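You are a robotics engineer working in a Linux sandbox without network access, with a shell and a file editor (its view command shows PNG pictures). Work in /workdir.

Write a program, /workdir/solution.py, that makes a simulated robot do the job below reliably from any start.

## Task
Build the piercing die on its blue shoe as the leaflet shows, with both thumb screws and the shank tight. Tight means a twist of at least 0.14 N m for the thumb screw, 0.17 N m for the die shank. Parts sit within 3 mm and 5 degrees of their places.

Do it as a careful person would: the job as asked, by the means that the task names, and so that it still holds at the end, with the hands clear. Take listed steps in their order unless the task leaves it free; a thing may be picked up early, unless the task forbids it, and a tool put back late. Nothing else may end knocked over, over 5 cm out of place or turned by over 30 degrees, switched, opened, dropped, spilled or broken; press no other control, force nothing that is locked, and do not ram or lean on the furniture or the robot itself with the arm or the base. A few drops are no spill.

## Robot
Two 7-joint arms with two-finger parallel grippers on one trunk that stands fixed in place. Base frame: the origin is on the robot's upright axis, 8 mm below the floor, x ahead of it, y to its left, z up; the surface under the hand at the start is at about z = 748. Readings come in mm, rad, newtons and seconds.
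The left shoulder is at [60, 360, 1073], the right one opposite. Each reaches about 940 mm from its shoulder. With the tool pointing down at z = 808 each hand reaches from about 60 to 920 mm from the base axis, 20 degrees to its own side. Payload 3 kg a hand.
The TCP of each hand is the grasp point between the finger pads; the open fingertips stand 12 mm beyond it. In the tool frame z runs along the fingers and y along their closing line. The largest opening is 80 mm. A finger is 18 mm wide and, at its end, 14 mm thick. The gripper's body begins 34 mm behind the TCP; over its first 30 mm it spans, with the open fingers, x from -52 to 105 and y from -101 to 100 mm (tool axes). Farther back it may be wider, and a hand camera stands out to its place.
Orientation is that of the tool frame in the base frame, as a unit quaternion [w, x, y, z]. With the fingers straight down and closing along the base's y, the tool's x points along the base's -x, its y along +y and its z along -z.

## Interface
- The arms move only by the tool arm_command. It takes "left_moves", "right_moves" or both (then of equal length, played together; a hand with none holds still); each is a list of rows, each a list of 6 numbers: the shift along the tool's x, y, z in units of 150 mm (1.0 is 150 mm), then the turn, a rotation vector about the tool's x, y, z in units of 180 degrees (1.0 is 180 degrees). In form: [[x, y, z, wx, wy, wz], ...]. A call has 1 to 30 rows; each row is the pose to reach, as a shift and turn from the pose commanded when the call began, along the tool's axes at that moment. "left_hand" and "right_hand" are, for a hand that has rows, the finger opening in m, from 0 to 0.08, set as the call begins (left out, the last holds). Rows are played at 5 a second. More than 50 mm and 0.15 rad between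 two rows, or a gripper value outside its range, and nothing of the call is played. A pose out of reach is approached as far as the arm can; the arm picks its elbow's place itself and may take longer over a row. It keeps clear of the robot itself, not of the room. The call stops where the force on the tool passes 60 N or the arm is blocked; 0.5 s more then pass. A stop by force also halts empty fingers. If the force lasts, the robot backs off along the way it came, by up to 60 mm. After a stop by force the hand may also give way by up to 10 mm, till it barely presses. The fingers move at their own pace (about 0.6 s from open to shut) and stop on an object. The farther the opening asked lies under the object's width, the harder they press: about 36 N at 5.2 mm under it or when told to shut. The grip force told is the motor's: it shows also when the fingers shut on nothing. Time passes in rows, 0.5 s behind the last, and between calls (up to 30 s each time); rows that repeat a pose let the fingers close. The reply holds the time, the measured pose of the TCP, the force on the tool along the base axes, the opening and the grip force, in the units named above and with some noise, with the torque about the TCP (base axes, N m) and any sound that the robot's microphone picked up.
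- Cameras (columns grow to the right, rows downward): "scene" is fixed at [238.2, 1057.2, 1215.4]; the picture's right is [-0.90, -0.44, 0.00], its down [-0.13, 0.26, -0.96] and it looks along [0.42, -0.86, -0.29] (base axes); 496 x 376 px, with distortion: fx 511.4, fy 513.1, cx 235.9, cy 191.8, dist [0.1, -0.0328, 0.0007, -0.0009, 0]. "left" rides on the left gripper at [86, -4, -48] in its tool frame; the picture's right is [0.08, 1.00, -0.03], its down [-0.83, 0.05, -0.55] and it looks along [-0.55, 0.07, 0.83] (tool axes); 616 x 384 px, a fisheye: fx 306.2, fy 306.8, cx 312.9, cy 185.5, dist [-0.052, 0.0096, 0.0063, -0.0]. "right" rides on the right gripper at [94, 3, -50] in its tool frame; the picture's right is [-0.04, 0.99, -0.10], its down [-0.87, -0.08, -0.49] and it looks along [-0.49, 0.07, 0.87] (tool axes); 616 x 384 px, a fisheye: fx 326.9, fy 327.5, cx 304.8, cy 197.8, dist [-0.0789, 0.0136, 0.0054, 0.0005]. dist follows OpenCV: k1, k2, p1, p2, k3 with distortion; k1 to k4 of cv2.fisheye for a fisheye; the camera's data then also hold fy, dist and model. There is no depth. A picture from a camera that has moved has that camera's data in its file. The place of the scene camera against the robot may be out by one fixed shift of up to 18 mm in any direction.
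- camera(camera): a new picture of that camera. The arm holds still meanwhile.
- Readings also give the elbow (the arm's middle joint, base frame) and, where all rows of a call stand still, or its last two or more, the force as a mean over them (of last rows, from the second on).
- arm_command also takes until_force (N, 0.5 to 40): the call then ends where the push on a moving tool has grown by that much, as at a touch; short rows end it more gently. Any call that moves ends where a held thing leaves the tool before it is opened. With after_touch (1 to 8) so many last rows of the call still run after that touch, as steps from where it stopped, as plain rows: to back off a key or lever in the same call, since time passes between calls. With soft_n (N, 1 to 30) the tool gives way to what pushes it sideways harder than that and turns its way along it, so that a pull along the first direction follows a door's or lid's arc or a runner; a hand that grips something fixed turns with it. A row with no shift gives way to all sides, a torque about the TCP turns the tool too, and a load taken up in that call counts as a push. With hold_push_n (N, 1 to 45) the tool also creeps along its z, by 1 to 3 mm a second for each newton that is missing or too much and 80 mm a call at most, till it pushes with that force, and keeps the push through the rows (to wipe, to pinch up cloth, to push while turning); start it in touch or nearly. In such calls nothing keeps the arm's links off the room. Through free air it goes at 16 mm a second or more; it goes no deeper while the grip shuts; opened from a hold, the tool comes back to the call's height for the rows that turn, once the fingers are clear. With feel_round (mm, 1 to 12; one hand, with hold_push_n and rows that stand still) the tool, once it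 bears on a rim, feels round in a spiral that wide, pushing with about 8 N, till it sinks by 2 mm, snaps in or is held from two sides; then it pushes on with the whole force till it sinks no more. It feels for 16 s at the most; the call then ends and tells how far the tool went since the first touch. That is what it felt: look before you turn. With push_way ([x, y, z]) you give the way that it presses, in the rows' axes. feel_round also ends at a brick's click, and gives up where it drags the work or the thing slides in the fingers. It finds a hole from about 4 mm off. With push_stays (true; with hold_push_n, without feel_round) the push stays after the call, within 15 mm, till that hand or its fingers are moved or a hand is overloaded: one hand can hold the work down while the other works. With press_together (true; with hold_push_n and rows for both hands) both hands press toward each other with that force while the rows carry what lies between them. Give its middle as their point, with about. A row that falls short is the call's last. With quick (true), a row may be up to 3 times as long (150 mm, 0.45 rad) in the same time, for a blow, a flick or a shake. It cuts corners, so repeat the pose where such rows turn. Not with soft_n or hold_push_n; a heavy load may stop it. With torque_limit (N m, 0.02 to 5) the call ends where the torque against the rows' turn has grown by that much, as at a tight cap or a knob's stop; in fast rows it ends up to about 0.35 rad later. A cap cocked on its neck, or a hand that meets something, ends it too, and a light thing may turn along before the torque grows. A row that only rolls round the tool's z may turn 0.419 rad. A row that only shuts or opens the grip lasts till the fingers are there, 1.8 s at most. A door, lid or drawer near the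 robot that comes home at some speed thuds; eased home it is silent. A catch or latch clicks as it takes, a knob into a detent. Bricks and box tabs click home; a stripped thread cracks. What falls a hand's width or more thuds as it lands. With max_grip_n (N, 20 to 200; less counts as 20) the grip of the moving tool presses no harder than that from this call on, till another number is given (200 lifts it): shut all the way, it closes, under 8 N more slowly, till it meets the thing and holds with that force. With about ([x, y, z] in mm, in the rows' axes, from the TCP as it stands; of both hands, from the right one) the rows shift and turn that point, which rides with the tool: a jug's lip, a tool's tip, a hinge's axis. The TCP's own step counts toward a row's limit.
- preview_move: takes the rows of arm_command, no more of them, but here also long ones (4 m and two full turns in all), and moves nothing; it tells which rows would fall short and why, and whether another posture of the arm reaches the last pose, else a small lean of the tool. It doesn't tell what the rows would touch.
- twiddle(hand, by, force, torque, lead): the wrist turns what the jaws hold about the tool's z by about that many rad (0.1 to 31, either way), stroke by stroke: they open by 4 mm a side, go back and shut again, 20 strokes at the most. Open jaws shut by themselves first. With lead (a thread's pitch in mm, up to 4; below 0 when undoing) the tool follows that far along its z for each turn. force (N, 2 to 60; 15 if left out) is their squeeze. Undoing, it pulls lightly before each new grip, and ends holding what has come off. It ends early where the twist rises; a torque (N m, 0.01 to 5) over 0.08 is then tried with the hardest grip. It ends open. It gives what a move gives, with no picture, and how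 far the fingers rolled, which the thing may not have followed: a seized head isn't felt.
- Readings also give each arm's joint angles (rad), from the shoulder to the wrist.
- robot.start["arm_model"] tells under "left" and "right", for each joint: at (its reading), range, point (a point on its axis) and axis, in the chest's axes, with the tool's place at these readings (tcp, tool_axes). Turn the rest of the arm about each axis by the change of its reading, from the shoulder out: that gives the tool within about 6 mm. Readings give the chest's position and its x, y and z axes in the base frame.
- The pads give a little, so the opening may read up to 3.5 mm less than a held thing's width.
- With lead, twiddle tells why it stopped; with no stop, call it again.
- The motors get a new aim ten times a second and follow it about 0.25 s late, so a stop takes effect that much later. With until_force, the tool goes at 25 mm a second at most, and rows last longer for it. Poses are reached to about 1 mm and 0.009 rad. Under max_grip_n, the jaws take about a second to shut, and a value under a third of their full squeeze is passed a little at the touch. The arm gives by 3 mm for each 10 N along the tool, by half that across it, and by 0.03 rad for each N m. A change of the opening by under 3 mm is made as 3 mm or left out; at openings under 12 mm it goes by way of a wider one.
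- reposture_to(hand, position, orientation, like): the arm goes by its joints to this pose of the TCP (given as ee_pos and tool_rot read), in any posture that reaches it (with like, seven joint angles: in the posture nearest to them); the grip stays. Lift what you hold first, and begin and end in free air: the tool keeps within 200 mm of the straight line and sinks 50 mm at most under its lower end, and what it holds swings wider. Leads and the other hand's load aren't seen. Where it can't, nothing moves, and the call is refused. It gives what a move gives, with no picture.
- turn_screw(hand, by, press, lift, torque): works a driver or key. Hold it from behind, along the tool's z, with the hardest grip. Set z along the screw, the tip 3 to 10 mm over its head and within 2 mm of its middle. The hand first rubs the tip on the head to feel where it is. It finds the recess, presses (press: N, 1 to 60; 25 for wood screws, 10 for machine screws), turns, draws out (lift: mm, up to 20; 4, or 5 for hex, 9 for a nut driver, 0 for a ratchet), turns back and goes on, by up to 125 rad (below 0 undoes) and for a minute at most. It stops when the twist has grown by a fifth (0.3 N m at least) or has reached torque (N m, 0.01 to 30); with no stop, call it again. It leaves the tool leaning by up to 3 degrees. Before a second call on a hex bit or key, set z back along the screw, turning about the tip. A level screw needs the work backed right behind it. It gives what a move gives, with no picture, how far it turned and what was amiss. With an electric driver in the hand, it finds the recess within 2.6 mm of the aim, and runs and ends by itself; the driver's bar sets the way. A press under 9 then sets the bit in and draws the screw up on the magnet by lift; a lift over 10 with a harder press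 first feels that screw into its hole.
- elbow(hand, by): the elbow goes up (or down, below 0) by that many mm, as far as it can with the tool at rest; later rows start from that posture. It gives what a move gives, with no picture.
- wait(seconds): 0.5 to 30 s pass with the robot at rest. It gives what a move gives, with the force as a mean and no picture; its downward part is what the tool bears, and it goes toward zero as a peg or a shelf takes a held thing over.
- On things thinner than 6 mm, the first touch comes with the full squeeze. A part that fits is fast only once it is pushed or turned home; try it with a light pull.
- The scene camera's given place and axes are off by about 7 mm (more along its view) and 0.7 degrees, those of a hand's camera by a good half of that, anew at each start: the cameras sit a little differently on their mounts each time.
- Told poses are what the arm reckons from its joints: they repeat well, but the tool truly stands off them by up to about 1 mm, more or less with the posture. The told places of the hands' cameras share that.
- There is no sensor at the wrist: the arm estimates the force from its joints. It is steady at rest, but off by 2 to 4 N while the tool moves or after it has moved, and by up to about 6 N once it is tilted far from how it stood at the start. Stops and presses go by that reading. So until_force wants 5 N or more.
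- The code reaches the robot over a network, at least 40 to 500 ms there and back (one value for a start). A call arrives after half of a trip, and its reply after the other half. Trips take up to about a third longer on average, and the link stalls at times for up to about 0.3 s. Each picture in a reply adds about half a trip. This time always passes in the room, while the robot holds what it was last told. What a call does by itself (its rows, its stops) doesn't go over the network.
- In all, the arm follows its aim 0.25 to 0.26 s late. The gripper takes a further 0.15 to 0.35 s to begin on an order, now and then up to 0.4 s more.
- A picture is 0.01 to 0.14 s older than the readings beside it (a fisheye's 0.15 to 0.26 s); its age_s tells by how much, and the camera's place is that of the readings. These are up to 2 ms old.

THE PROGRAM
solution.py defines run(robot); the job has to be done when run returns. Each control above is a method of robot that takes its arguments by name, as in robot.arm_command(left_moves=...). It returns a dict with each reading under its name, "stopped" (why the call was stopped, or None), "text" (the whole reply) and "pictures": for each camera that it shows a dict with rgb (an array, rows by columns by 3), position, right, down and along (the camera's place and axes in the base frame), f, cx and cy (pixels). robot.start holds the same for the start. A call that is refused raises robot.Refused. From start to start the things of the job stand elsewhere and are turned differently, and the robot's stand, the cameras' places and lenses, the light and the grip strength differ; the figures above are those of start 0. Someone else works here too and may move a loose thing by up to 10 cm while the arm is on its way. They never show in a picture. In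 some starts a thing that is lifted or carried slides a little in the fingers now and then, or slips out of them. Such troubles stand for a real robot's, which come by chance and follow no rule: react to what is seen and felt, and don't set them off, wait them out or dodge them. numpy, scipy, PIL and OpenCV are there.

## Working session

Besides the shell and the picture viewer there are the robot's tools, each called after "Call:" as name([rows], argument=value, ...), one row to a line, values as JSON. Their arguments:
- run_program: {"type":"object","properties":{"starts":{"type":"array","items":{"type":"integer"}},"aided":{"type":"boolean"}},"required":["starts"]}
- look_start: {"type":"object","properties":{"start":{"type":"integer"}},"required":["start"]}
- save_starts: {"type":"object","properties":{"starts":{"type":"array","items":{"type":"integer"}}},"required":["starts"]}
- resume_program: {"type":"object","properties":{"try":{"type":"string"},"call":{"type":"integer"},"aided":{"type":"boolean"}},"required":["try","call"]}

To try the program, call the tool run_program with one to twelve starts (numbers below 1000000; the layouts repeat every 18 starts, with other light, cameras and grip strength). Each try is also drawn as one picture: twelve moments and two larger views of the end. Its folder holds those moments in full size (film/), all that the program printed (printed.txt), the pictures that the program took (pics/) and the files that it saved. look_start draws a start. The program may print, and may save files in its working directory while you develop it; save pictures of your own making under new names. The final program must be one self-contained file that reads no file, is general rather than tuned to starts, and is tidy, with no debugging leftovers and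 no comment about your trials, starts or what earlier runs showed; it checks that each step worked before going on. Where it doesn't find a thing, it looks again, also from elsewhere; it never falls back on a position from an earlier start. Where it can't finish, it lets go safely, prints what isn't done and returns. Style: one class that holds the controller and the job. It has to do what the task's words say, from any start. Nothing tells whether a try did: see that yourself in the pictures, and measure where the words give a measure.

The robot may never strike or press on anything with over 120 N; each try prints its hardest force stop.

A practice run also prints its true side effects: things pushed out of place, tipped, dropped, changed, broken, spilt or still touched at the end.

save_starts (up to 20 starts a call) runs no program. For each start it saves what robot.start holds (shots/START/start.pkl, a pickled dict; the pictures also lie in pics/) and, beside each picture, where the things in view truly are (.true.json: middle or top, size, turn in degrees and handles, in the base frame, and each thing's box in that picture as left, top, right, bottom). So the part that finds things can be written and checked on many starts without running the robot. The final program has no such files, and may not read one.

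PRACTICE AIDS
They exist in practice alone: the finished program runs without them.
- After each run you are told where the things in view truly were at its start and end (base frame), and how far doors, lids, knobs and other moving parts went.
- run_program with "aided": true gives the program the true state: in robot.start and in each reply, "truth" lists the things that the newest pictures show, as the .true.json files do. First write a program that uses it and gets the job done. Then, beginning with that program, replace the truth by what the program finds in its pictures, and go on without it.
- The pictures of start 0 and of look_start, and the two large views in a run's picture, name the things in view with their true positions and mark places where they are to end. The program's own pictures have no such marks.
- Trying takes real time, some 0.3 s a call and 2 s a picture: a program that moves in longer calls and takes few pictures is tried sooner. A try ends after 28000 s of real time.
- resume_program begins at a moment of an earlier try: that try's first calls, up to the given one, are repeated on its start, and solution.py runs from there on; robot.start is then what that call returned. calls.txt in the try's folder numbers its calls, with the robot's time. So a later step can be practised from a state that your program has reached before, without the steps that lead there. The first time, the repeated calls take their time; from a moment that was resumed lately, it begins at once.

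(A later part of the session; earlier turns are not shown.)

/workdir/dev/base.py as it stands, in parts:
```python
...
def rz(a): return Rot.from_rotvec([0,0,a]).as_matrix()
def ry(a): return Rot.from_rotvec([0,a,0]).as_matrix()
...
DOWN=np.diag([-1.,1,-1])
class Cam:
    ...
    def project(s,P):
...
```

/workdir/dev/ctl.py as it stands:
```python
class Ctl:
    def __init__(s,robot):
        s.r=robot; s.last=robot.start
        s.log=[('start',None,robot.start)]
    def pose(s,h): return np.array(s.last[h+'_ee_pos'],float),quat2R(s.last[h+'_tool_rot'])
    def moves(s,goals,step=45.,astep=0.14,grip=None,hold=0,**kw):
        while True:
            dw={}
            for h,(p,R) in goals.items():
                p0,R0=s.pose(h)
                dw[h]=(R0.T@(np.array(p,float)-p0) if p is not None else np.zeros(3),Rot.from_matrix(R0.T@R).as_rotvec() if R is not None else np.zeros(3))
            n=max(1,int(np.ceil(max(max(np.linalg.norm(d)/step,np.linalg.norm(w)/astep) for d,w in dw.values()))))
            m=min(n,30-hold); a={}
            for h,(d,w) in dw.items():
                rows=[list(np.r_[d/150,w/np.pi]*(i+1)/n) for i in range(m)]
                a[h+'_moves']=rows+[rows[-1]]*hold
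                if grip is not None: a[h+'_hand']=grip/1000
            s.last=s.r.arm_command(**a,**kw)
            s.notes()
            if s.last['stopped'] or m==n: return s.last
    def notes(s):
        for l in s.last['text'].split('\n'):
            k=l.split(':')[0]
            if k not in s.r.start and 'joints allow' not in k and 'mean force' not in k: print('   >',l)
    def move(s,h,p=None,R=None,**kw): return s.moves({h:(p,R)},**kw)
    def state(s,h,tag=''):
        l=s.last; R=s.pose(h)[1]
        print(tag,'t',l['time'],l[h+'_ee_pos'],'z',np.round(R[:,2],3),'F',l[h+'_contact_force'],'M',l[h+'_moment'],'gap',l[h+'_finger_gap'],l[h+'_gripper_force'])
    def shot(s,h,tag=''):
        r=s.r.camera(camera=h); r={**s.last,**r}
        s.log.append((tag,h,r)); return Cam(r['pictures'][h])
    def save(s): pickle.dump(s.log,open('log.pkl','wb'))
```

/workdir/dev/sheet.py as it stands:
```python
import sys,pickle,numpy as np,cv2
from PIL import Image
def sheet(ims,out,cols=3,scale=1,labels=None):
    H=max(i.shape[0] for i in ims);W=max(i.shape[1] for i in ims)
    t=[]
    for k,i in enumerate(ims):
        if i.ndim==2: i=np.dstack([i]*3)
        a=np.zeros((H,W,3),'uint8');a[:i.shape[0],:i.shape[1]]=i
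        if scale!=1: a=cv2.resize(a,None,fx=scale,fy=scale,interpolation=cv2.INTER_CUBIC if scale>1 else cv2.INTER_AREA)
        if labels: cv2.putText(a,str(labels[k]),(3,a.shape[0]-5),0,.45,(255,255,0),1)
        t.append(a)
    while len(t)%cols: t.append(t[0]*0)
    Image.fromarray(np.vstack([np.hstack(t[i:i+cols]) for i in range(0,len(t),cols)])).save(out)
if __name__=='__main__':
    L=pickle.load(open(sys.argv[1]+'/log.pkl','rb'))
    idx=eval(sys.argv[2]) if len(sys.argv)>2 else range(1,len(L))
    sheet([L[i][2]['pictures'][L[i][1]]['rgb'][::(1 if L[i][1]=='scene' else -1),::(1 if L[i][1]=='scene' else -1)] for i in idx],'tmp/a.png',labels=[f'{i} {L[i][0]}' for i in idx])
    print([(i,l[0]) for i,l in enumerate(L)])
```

Call:
run_program(starts=[2], aided=true)

```text
start 2: the program ran to its end; ended at 162 s after 84 calls; force stops 1, the hardest at 92 N; side effects: pd screw0 is still touched; picture: runs/008_start2/film.png
truly, at the start (base frame, mm): dowel pin middle [637.0, 388.0, 765.0], turned -166.0 degrees; guide post middle [685.0, 384.0, 802.0], turned 88.0 degrees; dowel pin middle [643.0, 344.0, 765.0], turned -133.0 degrees; guide post middle [692.0, 333.0, 802.0], turned 129.0 degrees; die plate middle [635.0, 105.0, 750.0], turned -150.0 degrees; die button middle [566.0, 37.0, 750.0], turned -37.0 degrees; die button middle [844.0, 113.0, 750.0], turned -160.0 degrees; stripper plate middle [631.0, -174.0, 748.0], turned 27.0 degrees; lift spring middle [775.0, -229.0, 772.0], turned 148.0 degrees; lift spring middle [730.0, -302.0, 772.0], turned -172.0 degrees; punch plate middle [847.0, -113.0, 749.0], turned 109.0 degrees; headed punch middle [648.0, 300.0, 768.0], turned -102.0 degrees; headed punch middle [654.0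, 256.0, 768.0], turned 123.0 degrees; top plate middle [735.0, -119.0, 748.0], turned 117.0 degrees; stop pin middle [847.0, 255.0, 760.0], turned -57.0 degrees; thumb screw middle [609.0, 173.0, 753.0], turned -167.0 degrees
truly, at the end (base frame, mm): dowel pin middle [638.0, 388.0, 765.0], turned -166.0 degrees; guide post middle [685.0, 384.0, 802.0], turned 87.0 degrees; dowel pin middle [643.0, 344.0, 765.0], turned -133.0 degrees; guide post middle [692.0, 333.0, 802.0], turned 129.0 degrees; die plate middle [635.0, 105.0, 750.0], turned -150.0 degrees; die button middle [566.0, 37.0, 750.0], turned -37.0 degrees; die button middle [844.0, 113.0, 750.0], turned -160.0 degrees; stripper plate middle [631.0, -174.0, 748.0], turned 27.0 degrees; lift spring middle [775.0, -229.0, 772.0], turned 148.0 degrees; lift spring middle [730.0, -302.0, 772.0], turned -172.0 degrees; punch plate middle [847.0, -113.0, 749.0], turned 109.0 degrees; headed punch middle [648.0, 300.0, 768.0], turned -102.0 degrees; headed punch middle [654.0, 256.0, 768.0], turned 123.0 degrees; top plate middle [735.0, -119.0, 748.0], turned 117.0 degrees; stop pin middle [847.0, 255.0, 760.0], turned -57.0 degrees; thumb screw middle [500.0, -9.0, 954.0], turned 91.0 degrees
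 92 N
ins 0 -0.6 [  0.1  -0.5 -21. ] t 101.1 [740.2, 104.1, 783.4] z [-0.003  0.007 -1.   ] F [0.0, -0.4, 1.1] M [-0.03, -0.07, 0.02] gap 0.0 33.1
   > stops so far: 1, the hardest at 92 N
   > stops so far: 1, the hardest at 92 N
   > stops so far: 1, the hardest at 92 N
ins 0 -1.2 [  0.7  -0.1 -20.8] t 109.7 [740.8, 104.5, 783.6] z [ 0.005  0.003 -1.   ] F [0.8, -0.7, 0.6] M [-0.02, 0.03, -0.09] gap 0.0 33.5
   > stops so far: 1, the hardest at 92 N
   > stops so far: 1, the hardest at 92 N
   > stops so far: 1, the hardest at 92 N
   > the left tool went since the first touch: [-0.6, 1.8, -0.1]
   > stops so far: 1, the hardest at 92 N
feel [  0.9   4.1 -27.1] t 132.8 [741.0, 108.7, 777.3] z [ 0.004 -0.001 -1.   ] F [4.7, 1.1, 5.6] M [0.0, 0.08, -0.11] gap 0.0 33.2
   > stops so far: 1, the hardest at 92 N
   > stops so far: 1, the hardest at 92 N
   > stops so far: 1, the hardest at 92 N
   > stops so far: 1, the hardest at 92 N
   > stops so far: 1, the hardest at 92 N
  err [0.  0.1 0.3] [ 6.  1. -4.]   > stops so far: 1, the hardest at 92 N
  err [ 0.8 -0.4 -0.5] [-2.  4. -4.]
   > stops so far: 1, the hardest at 92 N
screw t 145.2 [600.0, 170.6, 755.4] z [-0.004 -0.002 -1.   ] F [0.0, 1.4, 0.6] M [-0.15, -0.05, -0.12] gap 3.7 42.9
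   > stops so far: 1, the hardest at 92 N
   > stops so far: 1, the hardest at 92 N
   > stops so far: 1, the hardest at 92 N
 t 152.4 [500.3, -1.1, 949.5] z [ 0.006 -0.705 -0.71 ] F [2.2, 2.1, 0.5] M [-0.07, -0.06, -0.05] gap 3.7 42.8
 t 152.4 [499.4, -63.1, 1012.8] z [ 0.003  0.709 -0.705] F [-0.2, -2.9, 4.4] M [-0.03, -0.01, -0.1] gap 40.0 0.1
   > stops so far: 1, the hardest at 92 N
  err [-0.4  0.1 -0.1] [-2.  5.  3.]   > stops so far: 1, the hardest at 92 N
  err [ 0.4 -0.3  0.8] [-5. -3. -7.]
 t 155.8 [500.4, -20.8, 971.3] z [ 0.007  0.704 -0.711] F [-0.9, -1.2, 3.4] M [-0.13, 0.02, -0.17] gap 40.0 0.1
   > stops so far: 1, the hardest at 92 N
 t 158.5 [500.2, -1.0, 949.3] z [ 0.004 -0.704 -0.71 ] F [0.9, 3.0, 1.5] M [-0.06, 0.06, -0.14] gap 3.7 42.9
 t 158.5 [500.6, -20.8, 971.4] z [ 0.006  0.704 -0.711] F [0.2, -1.3, 3.5] M [-0.2, -0.01, -0.18] gap 19.5 43.5
   > stops so far: 1, the hardest at 92 N
   > stops so far: 1, the hardest at 92 N
 t 161.4 [500.5, -20.5, 971.1] z [ 0.006  0.704 -0.711] F [0.0, -1.7, 3.8] M [-0.2, 0.17, -0.26] gap 19.5 43.0
[{'name': 'thumb screw', 'centre': [500.0, -9.0, 954.0], 'size': [21.0, 21.0, 47.0], 'yaw': 91.0, 'tilt': 45, 'foot_top_z': [930.0, 978.0]}]
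real 121.19935631752014
```

```bash
cd /workdir; head -16 runs/008_start2/printed.txt; python3 dev/sheet.py runs/008_start2 "[1,2,4,5,6,7,8,9,10]"
```

```text
  err [1.9 0.2 1.4] [  3. -14.   7.]  err [0.5 0.1 1.4] [ -1. -10.  -2.]  err [ 0.5 -0.2  1.8] [-6. -2. -2.]  err [0.7 0.5 1.6] [ 6. -6. -2.]
  err [ 6.3  0.1 23.8] [  1. -76.   1.]   > stops so far: 1, the hardest at 92 N
   > stopped in row 1 (left hand): the force on the tool passed its limit at 92 N (the readings are from after the stop); the commanded pose is now the measured one
  err [ 8.   1.9 26.7] [  -1. -124.    1.]
   > stops so far: 1, the hardest at 92 N
grip t 12.1 [646.7, 388.9, 809.1] z [ 0.083 -0.006 -0.997] F [0.0, 0.2, 6.5] M [-0.1, -0.16, -0.09] gap 0.0 33.4
   > stops so far: 1, the hardest at 92 N
   > stops so far: 1, the hardest at 92 N
   > stops so far: 1, the hardest at 92 N
   > stops so far: 1, the hardest at 92 N
   > stops so far: 1, the hardest at 92 N
ins 0 0 [  0.6  -0.6 -20.6] t 24.5 [740.7, 104.0, 783.8] z [-0.003 -0.006 -1.   ] F [1.6, 0.5, 1.0] M [-0.04, 0.16, 0.06] gap 0.0 33.3
   > stops so far: 1, the hardest at 92 N
   > stops so far: 1, the hardest at 92 N
   > stops so far: 1, the hardest at 92 N
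ins 0.6 0 [  1.3   0.1 -21. ] t 33.0 [741.4, 104.7, 783.4] z [-0.002  0.002 -1.   ] F [1.5, 0.1, 1.8] M [-0.19, 0.13, -0.05] gap 0.0 33.5
[(0, 'start'), (1, 'dowel'), (2, 'over'), (3, 'over'), (4, 'in'), (5, 'screw'), (6, 'ho'), (7, 'ho'), (8, 'ho'), (9, 'got'), (10, 'got')]
```

View /workdir/tmp/a.png

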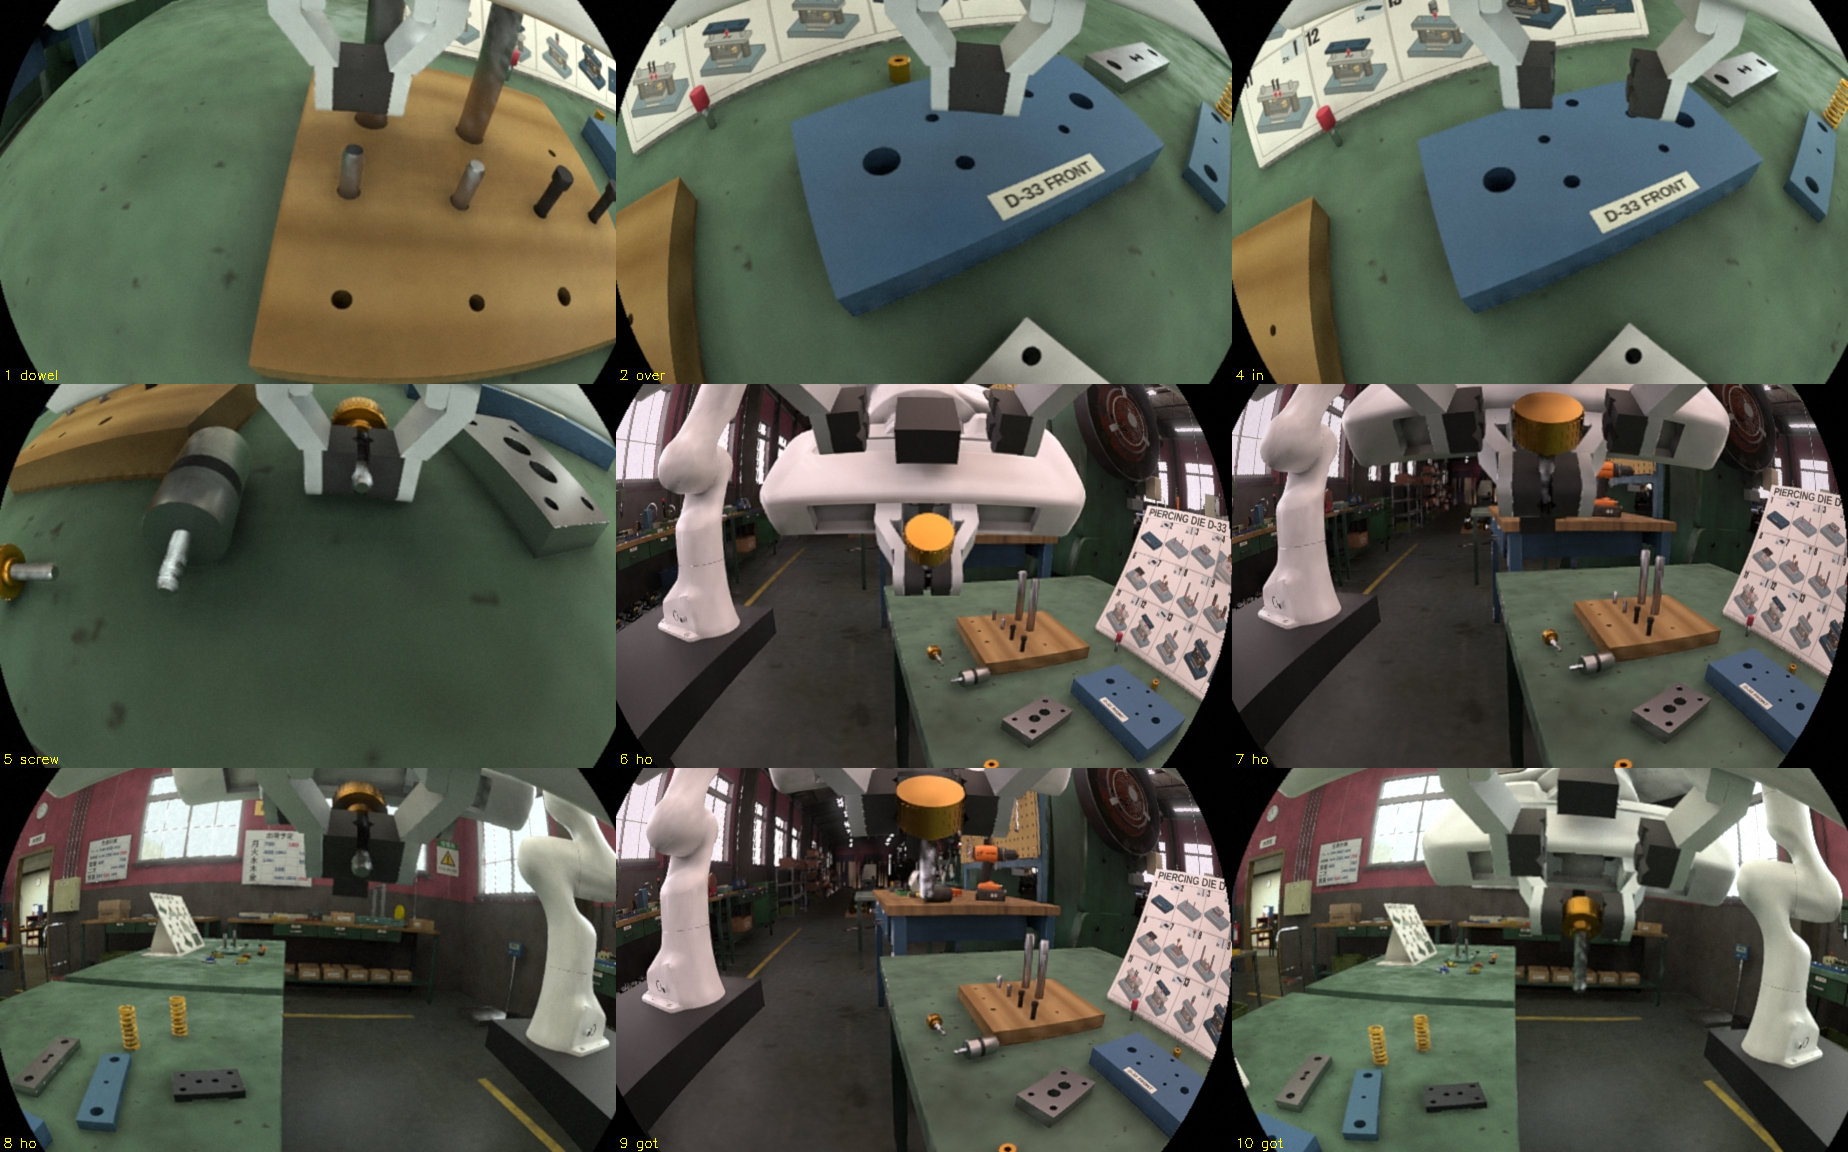

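```bash
cd /workdir; python3 - <<'E'
s=open('dev/ctl.py').read()
s=s.replace("and 'mean force' not in k:","and 'mean force' not in k and 'so far' not in k:").replace("print('   >',l)","print('   >',l[:200]) if 'as was asked' not in l else None")
s=s.replace("s.log=[('start',None,robot.start)]","s.log=[('start',None,robot.start)]; s.cmd={h:s.pose(h) for h in('left','right')}")
s=s.replace("p0,R0=s.pose(h)\n","p0,R0=s.cmd[h]\n")
s=s.replace("            s.notes()\n","""            s.notes()
            for h,(d,w) in dw.items():
                p0,R0=s.cmd[h]; f=m/n
                if "row's line" in s.last['text']: f=(R0.T@(s.pose(h)[0]-p0))@d/(d@d)
                s.cmd[h]=(p0+R0@d*f,R0@Rot.from_rotvec(w*f).as_matrix())
                if 'out of reach' in s.last['text'] or 'measured one' in s.last['text'] or 'hold_push_n' in kw: s.cmd[h]=s.pose(h)
""")
open('dev/ctl.py','w').write(s)
E
cat dev/base.py dev/ctl.py > solution.py; cat >> solution.py <<'E'

def ori(yaw,lean=0): return rz(np.radians(yaw))@ry(-np.radians(lean))@DOWN
def run(robot):
    c=Ctl(robot); t0=time.time(); h='left'
    A=np.array
    def go(p,R,**kw):
        c.move(h,p,R,**kw); q,Q=c.pose(h); print('  err',np.round(q-p,1),np.round(Rot.from_matrix(Q@R.T).as_rotvec()*1000),c.last['time'])
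    c.move('right',[450,-400,1050],DOWN)
    R=ori(-42)
    go([637,388,950],R,grip=24)
    for z in (900,880,880,880,879.9,879.8,879,878,830): go([637,388,z],R)
    go([637,388,786],R,step=5,until_force=10)
    c.move(h,grip=0,hold=1); c.state(h,'grip'); c.shot(h,'dowel')
    go([637,388,830],R,step=8); go([637,388,910],R)
    S=A([760.72,81.33]);a=np.radians(12.7);u=A([np.sin(a),-np.cos(a)]);v=A([np.cos(a),np.sin(a)])
    H=S-27.2*u-15*v
    R=ori(-20)
    go([*H,910],R)
    zc=765.4+786-746
    for dx,dy in ((0,0),(.7,0),(1.4,0),(-.7,0),(-1.4,0),(0,.7),(0,1.4),(0,-.7),(0,-1.4)):
        p=A([H[0]+dx,H[1]+dy,zc+3]); c.move(h,p,R)
        if dx==dy==0: c.shot(h,'over')
        e=np.round(c.pose(h)[0]-[*H,zc],1)
        c.move(h,p-[0,0,25],R,step=2,until_force=7)
        c.state(h,f'ins {dx} {dy} {e} {np.round(c.pose(h)[0]-[*H,zc],1)}')
        c.move(h,p,R,step=10)
    p=A([H[0]+2,H[1]+1.5,zc+1]); c.move(h,p,R);c.shot(h,'over')
    c.move(h,hold=4,hold_push_n=15,feel_round=4); c.state(h,f'feel {np.round(c.pose(h)[0]-[*H,zc],1)}')
    c.move(h,grip=24,hold=2); c.move(h,[*H,830],R); c.shot(h,'in')
    print([t for t in c.log[-1][2]['truth'] if t['name']=='dowel pin'])
    c.save(); print('real',time.time()-t0)
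E
```

```text
(no output)
```

Call:
run_program(starts=[2], aided=true)

```text
start 2: the program ran to its end; ended at 67 s after 51 calls; force stops 0; side effects: none; picture: runs/009_start2/film.png
truly, at the start (base frame, mm): dowel pin middle [637.0, 388.0, 765.0], turned -166.0 degrees; guide post middle [685.0, 384.0, 802.0], turned 88.0 degrees; dowel pin middle [643.0, 344.0, 765.0], turned -133.0 degrees; guide post middle [692.0, 333.0, 802.0], turned 129.0 degrees; die plate middle [635.0, 105.0, 750.0], turned -150.0 degrees; die button middle [566.0, 37.0, 750.0], turned -37.0 degrees; die button middle [844.0, 113.0, 750.0], turned -160.0 degrees; stripper plate middle [631.0, -174.0, 748.0], turned 27.0 degrees; lift spring middle [775.0, -229.0, 772.0], turned 148.0 degrees; lift spring middle [730.0, -302.0, 772.0], turned -172.0 degrees; punch plate middle [847.0, -113.0, 749.0], turned 109.0 degrees; headed punch middle [648.0, 300.0, 768.0], turned -102.0 degrees; headed punch middle [654.0, 256.0, 768.0], turned 123.0 degrees; top plate middle [735.0, -119.0, 748.0], turned 117.0 degrees; stop pin middle [847.0, 255.0, 760.0], turned -57.0 degrees; thumb screw middle [609.0, 173.0, 753.0], turned -167.0 degrees
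truly, at the end (base frame, mm): dowel pin middle [740.0, 105.0, 776.0], turned -144.0 degrees; guide post middle [685.0, 384.0, 802.0], turned 88.0 degrees; dowel pin middle [643.0, 344.0, 765.0], turned -133.0 degrees; guide post middle [692.0, 333.0, 802.0], turned 129.0 degrees; die plate middle [635.0, 105.0, 750.0], turned -150.0 degrees; die button middle [566.0, 37.0, 750.0], turned -37.0 degrees; die button middle [844.0, 113.0, 750.0], turned -160.0 degrees; stripper plate middle [631.0, -174.0, 748.0], turned 27.0 degrees; lift spring middle [775.0, -229.0, 772.0], turned 148.0 degrees; lift spring middle [730.0, -302.0, 772.0], turned -172.0 degrees; punch plate middle [847.0, -113.0, 749.0], turned 109.0 degrees; headed punch middle [648.0, 300.0, 768.0], turned -102.0 degrees; headed punch middle [654.0, 256.0, 768.0], turned 123.0 degrees; top plate middle [735.0, -119.0, 748.0], turned 117.0 degrees; stop pin middle [847.0, 255.0, 760.0], turned -57.0 degrees; thumb screw middle [609.0, 173.0, 753.0], turned -167.0 degrees
.2 -0.1] [-1.  3.  1.] 7.1
  err [ 0.9 -0.2 -0.1] [-1.  3.  1.] 8.0
  err [ 0.9 -0.2  0. ] [-1.  3.  1.] 8.9
  err [ 0.9 -0.2  0.1] [-1.  3.  1.] 9.8
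  err [ 0.9 -0.3 -0.1] [-1.  3.  1.] 10.8
  err [ 0.8 -0.2  0.1] [-1.  3.  1.] 11.7
  err [ 0.5 -0.4  0.3] [-1.  3.  1.] 12.8
  err [ 0.3 -0.4  0.1] [-1.  3.  1.] 15.3
grip t 16.9 [637.3, 387.7, 786.2] z [-0.003 -0.001 -1.   ] F [1.9, -1.2, 2.1] M [0.03, 0.12, -0.09] gap 6.5 43.0
  err [ 0.5 -0.2  0.2] [-1.  3.  1.] 19.1
  err [ 0.   0.1 -0.3] [-2.  1.  1.] 20.3
  err [-0.5 -0.7 -0.4] [ 0.  0. -1.] 22.6
ins 0 0 [ 0.4 -0.7  4.2] [ 1.   0.1 -5.1] t 26.3 [741.1, 104.7, 800.3] z [ 0.     0.002 -1.   ] F [0.4, 0.5, 2.1] M [-0.09, -0.13, -0.03] gap 6.5 43.0
ins 0.7 0 [ 0.7 -0.6  2.7] [ 1.3 -1.2 -0.7] t 30.0 [741.4, 103.4, 804.7] z [ 0.  0. -1.] F [1.1, 0.5, 1.0] M [-0.09, 0.01, -0.06] gap 6.5 43.2
ins 1.4 0 [ 1.7 -0.8  2.7] [ 2.1 -1.  -0.5] t 33.8 [742.2, 103.6, 804.9] z [ 0.  0. -1.] F [0.8, 0.2, 0.2] M [-0.11, 0.02, -0.08] gap 6.5 42.5
ins -0.7 0 [-0.6 -0.4  2.6] [ 0.2  0.3 -5.9] t 37.9 [740.3, 104.9, 799.5] z [ 0.002  0.002 -1.   ] F [3.9, 0.6, -1.3] M [-0.05, -0.03, -0.08] gap 6.5 43.4
ins -1.4 0 [-1.5 -0.5  3.3] [-0.8  0.1 -5. ] t 42.1 [739.3, 104.7, 800.4] z [ 0.     0.002 -1.   ] F [1.4, 0.9, 0.8] M [-0.06, -0.05, -0.18] gap 6.5 43.0
ins 0 0.7 [-0.1  0.1  2.8] [ 0.4 -0.3 -0.7] t 45.9 [740.5, 104.3, 804.7] z [ 0.  0. -1.] F [0.7, 0.4, 0.8] M [-0.12, -0.03, -0.05] gap 6.5 43.1
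ins 0 1.4 [0.7 0.8 2.5] [ 0.5  0.7 -0.4] t 49.5 [740.6, 105.3, 805.0] z [ 0.  0. -1.] F [0.5, 1.0, 1.2] M [-0.18, 0.07, -0.06] gap 6.5 42.6
ins 0 -0.7 [ 0.2 -1.5  2.5] [ 0.5 -1.5 -0.6] t 53.1 [740.6, 103.1, 804.8] z [ 0.  0. -1.] F [0.8, 0.1, 1.0] M [-0.01, 0.09, -0.02] gap 6.5 42.7
ins 0 -1.4 [-0.  -2.3  2.9] [ 0.3 -2.5 -0.5] t 56.8 [740.4, 102.1, 804.9] z [ 0.  0. -1.] F [1.1, 0.0, 1.4] M [-0.03, -0.02, -0.06] gap 6.5 43.0
   > the left tool went since the first touch: [-3.0, 1.0, -8.0]
   > stopped in row 5 (left hand): it sank and bears again, or is held from two sides; the commanded pose is now the measured one
feel [-0.6  1.4 -8.8] t 63.9 [739.5, 106.0, 796.6] z [-0.    -0.012 -1.   ] F [0.9, 0.3, 0.7] M [-0.09, 0.07, -0.07] gap 6.5 43.0
[{'name': 'dowel pin', 'centre': [740.0, 105.0, 776.0], 'size': [8.0, 8.0, 39.0], 'yaw': -144.0, 'tilt': 2, 'foot_top_z': [757.0, 796.0]}, {'name': 'dowel pin', 'centre': [643.0, 344.0, 765.0], 'size': [8.0, 8.0, 39.0], 'yaw': -133.0, 'tilt': 0, 'foot_top_z': [746.0, 785.0]}]
real 61.7811484336853
```

```bash
cd /workdir; head -12 runs/009_start2/printed.txt; python3 dev/sheet.py runs/009_start2 "[2,3,4]"
```

```text
  err [0.5 0.  0.3] [-3.  8. -3.] 4.0
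  err [ 0.3 -0.1  0.1] [-1.  3.  1.] 5.1
  err [ 1.1 -0.2  0.1] [-1.  3.  1.] 6.2
  err [ 0.9 -0.2 -0.1] [-1.  3.  1.] 7.1
  err [ 0.9 -0.2 -0.1] [-1.  3.  1.] 8.0
  err [ 0.9 -0.2  0. ] [-1.  3.  1.] 8.9
  err [ 0.9 -0.2  0.1] [-1.  3.  1.] 9.8
  err [ 0.9 -0.3 -0.1] [-1.  3.  1.] 10.8
  err [ 0.8 -0.2  0.1] [-1.  3.  1.] 11.7
  err [ 0.5 -0.4  0.3] [-1.  3.  1.] 12.8
  err [ 0.3 -0.4  0.1] [-1.  3.  1.] 15.3
grip t 16.9 [637.3, 387.7, 786.2] z [-0.003 -0.001 -1.   ] F [1.9, -1.2, 2.1] M [0.03, 0.12, -0.09] gap 6.5 43.0
[(0, 'start'), (1, 'dowel'), (2, 'over'), (3, 'over'), (4, 'in')]
```

View /workdir/tmp/a.png

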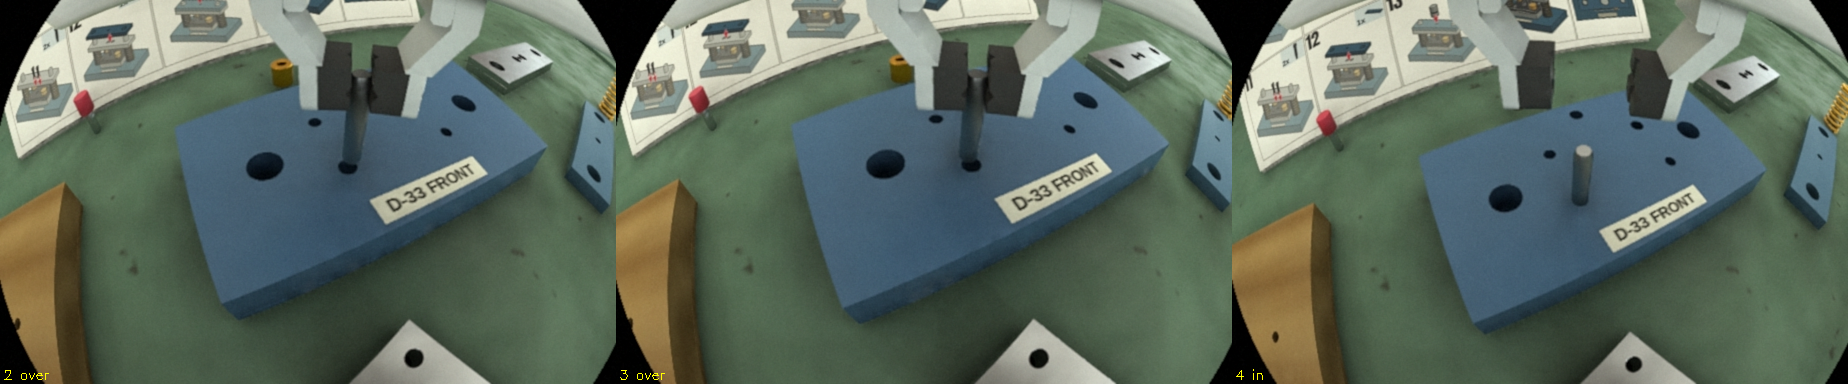

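```bash
cd /workdir
cat > tmp/col.py <<'E'
import sys,json,glob; sys.path.insert(0,'dev')
from base import *
from PIL import Image
np.set_printoptions(precision=2,suppress=True,linewidth=150)
import collections
st=collections.defaultdict(list)
for f in sorted(glob.glob('shots/*/start.pkl')):
    s=f.split('/')[1]; d=pickle.load(open(f,'rb'))
    for cam in('left','right'):
        C=Cam(d['pictures'][cam]);T=json.load(open(f'shots/{s}/pics/000_{cam}.true.json'))['things']
        if not T: continue
        z0=min(t['foot_top_z'][0] for t in T)
        lg=np.log(cv2.GaussianBlur(C.rgb.astype('float32'),(0,0),.8)+8)
        X,Y=np.meshgrid(np.arange(600,900,10.),np.arange(-450,450,10.))
        uv=C.project(np.stack([X,Y,X*0+z0],-1)).reshape(-1,2).round().astype(int)
        uv=uv[(uv[:,0]>40)&(uv[:,0]<570)&(uv[:,1]>0)&(uv[:,1]<384)]
        v=lg[uv[:,1],uv[:,0]]; ch=lambda v:np.stack([v[...,0]-v[...,1],v[...,2]-v[...,1],v[...,1]],-1)
        v=ch(v);m=np.median(v,0);st['tableabs'].append(m);st['tablemad'].append(1.48*np.median(abs(v-m),0))
        r=np.hypot(*(np.indices(lg.shape[:2])[::-1]-C.K[:2,2,None,None])); b=C.rgb.max(-1)<8
        rr=np.arange(280,360,4); q=[b[(r>a)&(r<a+4)].mean() for a in rr]; st['circle'].append([rr[np.argmax(np.array(q)>.6)],C.K[0,0],0])
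        for t in T:
            p=np.array(t['centre']); 
            if t['name']=='stop pin':p[2]+=10
            if t['name']=='thumb screw': continue
            if 'plate' in t['name']: a=np.radians(t['yaw']);p+=[25*np.cos(a),25*np.sin(a),6]
            if t['name']=='headed punch':p[2]+=18
            u=C.project(p).round().astype(int)
            if 30<u[0]<580 and 10<u[1]<280:
                w=ch(lg[u[1]-4:u[1]+5,u[0]-4:u[0]+5]).reshape(-1,3)-m
                o=np.argsort(-np.hypot(w[:,0],w[:,1]) if t['name']!='headed punch' else w[:,2])[:(81 if 'plate' in t['name'] else 25)]
                st[t['name']].append(np.median(w[o],0))
                if t['name']=='headed punch':
                    u=C.project(p+[-22,0,-22]).round().astype(int); st['wood'].append(ch(lg[u[1],u[0]])-m)
for k,v in st.items(): print(k,len(v),*np.percentile(v,[2,15,50,85,98],axis=0).T)
E
echo
```

```text
(no output)
```

Call:
save_starts(starts=[19,21,22,23,24,25,26,27,28,29,30,31,32,33,34,35])

```text
shots/19: start.pkl, pics/000_scene.true.json, pics/000_right.true.json, pics/000_left.true.json
shots/21: start.pkl, pics/000_scene.true.json, pics/000_right.true.json, pics/000_left.true.json
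shots/22: start.pkl, pics/000_scene.true.json, pics/000_right.true.json, pics/000_left.true.json
shots/23: start.pkl, pics/000_scene.true.json, pics/000_right.true.json, pics/000_left.true.json
shots/24: start.pkl, pics/000_scene.true.json, pics/000_right.true.json, pics/000_left.true.json
shots/25: start.pkl, pics/000_scene.true.json, pics/000_right.true.json, pics/000_left.true.json
shots/26: start.pkl, pics/000_scene.true.json, pics/000_right.true.json, pics/000_left.true.json
shots/27: start.pkl, pics/000_scene.true.json, pics/000_right.true.json, pics/000_left.true.json
shots/28: start.pkl, pics/000_scene.true.json, pics/000_right.true.json, pics/000_left.true.json
shots/29: start.pkl, pics/000_scene.true.json, pics/000_right.true.json, pics/000_left.true.json
shots/30: start.pkl, pics/000_scene.true.json, pics/000_right.true.json, pics/000_left.true.json
shots/31: start.pkl, pics/000_scene.true.json, pics/000_right.true.json, pics/000_left.true.json
shots/32: start.pkl, pics/000_scene.true.json, pics/000_right.true.json, pics/000_left.true.json
shots/33: start.pkl, pics/000_scene.true.json, pics/000_right.true.json, pics/000_left.true.json
shots/34: start.pkl, pics/000_scene.true.json, pics/000_right.true.json, pics/000_left.true.json
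shots/35: start.pkl, pics/000_scene.true.json, pics/000_right.true.json, pics/000_left.true.json
```

```bash
cd /workdir; python3 tmp/col.py 2>/dev/null
```

```text
tableabs 76 [-0.28 -0.23 -0.15 -0.08 -0.03] [-0.33 -0.25 -0.19 -0.1  -0.04] [4.37 4.51 4.73 4.92 5.03]
tablemad 76 [0.02 0.02 0.03 0.05 0.12] [0.01 0.02 0.02 0.04 0.12] [0.1  0.11 0.13 0.17 0.2 ]
circle 76 [316. 320. 332. 344. 352.] [297.15 306.35 320.35 330.15 347.3 ] [0. 0. 0. 0. 0.]
dowel pin 117 [0.33 0.35 0.41 0.46 0.5 ] [-0.35 -0.28 -0.19 -0.11 -0.02] [-0.52 -0.39 -0.09  0.05  0.21]
guide post 71 [0.21 0.3  0.35 0.41 0.44] [-0.3  -0.22 -0.13 -0.03  0.05] [-0.56 -0.44 -0.3  -0.07  0.08]
die button 128 [0.25 0.31 0.38 0.47 0.56] [-1.15 -0.89 -0.7  -0.53 -0.38] [-0.82 -0.68 -0.5  -0.27  0.02]
lift spring 118 [0.31 0.35 0.41 0.47 0.5 ] [-1.88 -1.35 -1.03 -0.72 -0.5 ] [-0.43 -0.22 -0.08  0.12  0.29]
punch plate 53 [0.08 0.15 0.19 0.22 0.25] [0.03 0.1  0.14 0.19 0.25] [-0.5  -0.29  0.05  0.47  0.64]
headed punch 108 [0.11 0.27 0.35 0.43 0.48] [-0.27 -0.2  -0.06  0.06  0.18] [-1.21 -1.07 -0.86 -0.56 -0.27]
wood 108 [0.33 0.35 0.41 0.47 0.53] [-0.35 -0.28 -0.2  -0.11 -0.04] [-0.15 -0.05  0.01  0.09  0.2 ]
top plate 45 [-0.26 -0.15 -0.1  -0.07  0.01] [0.29 0.32 0.37 0.45 0.51] [-0.19 -0.13 -0.01  0.05  0.17]
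stop pin 58 [0.76 1.05 1.2  1.32 1.58] [-0.69 -0.25  0.11  0.35  0.51] [-1.25 -1.04 -0.81 -0.56 -0.41]
die plate 58 [0.13 0.14 0.19 0.22 0.28] [0.04 0.11 0.15 0.18 0.25] [-0.38 -0.11  0.3   0.51  0.76]
stripper plate 56 [0.12 0.15 0.19 0.23 0.26] [0.11 0.14 0.18 0.22 0.27] [-1.02 -0.87 -0.63 -0.43 -0.01]
```

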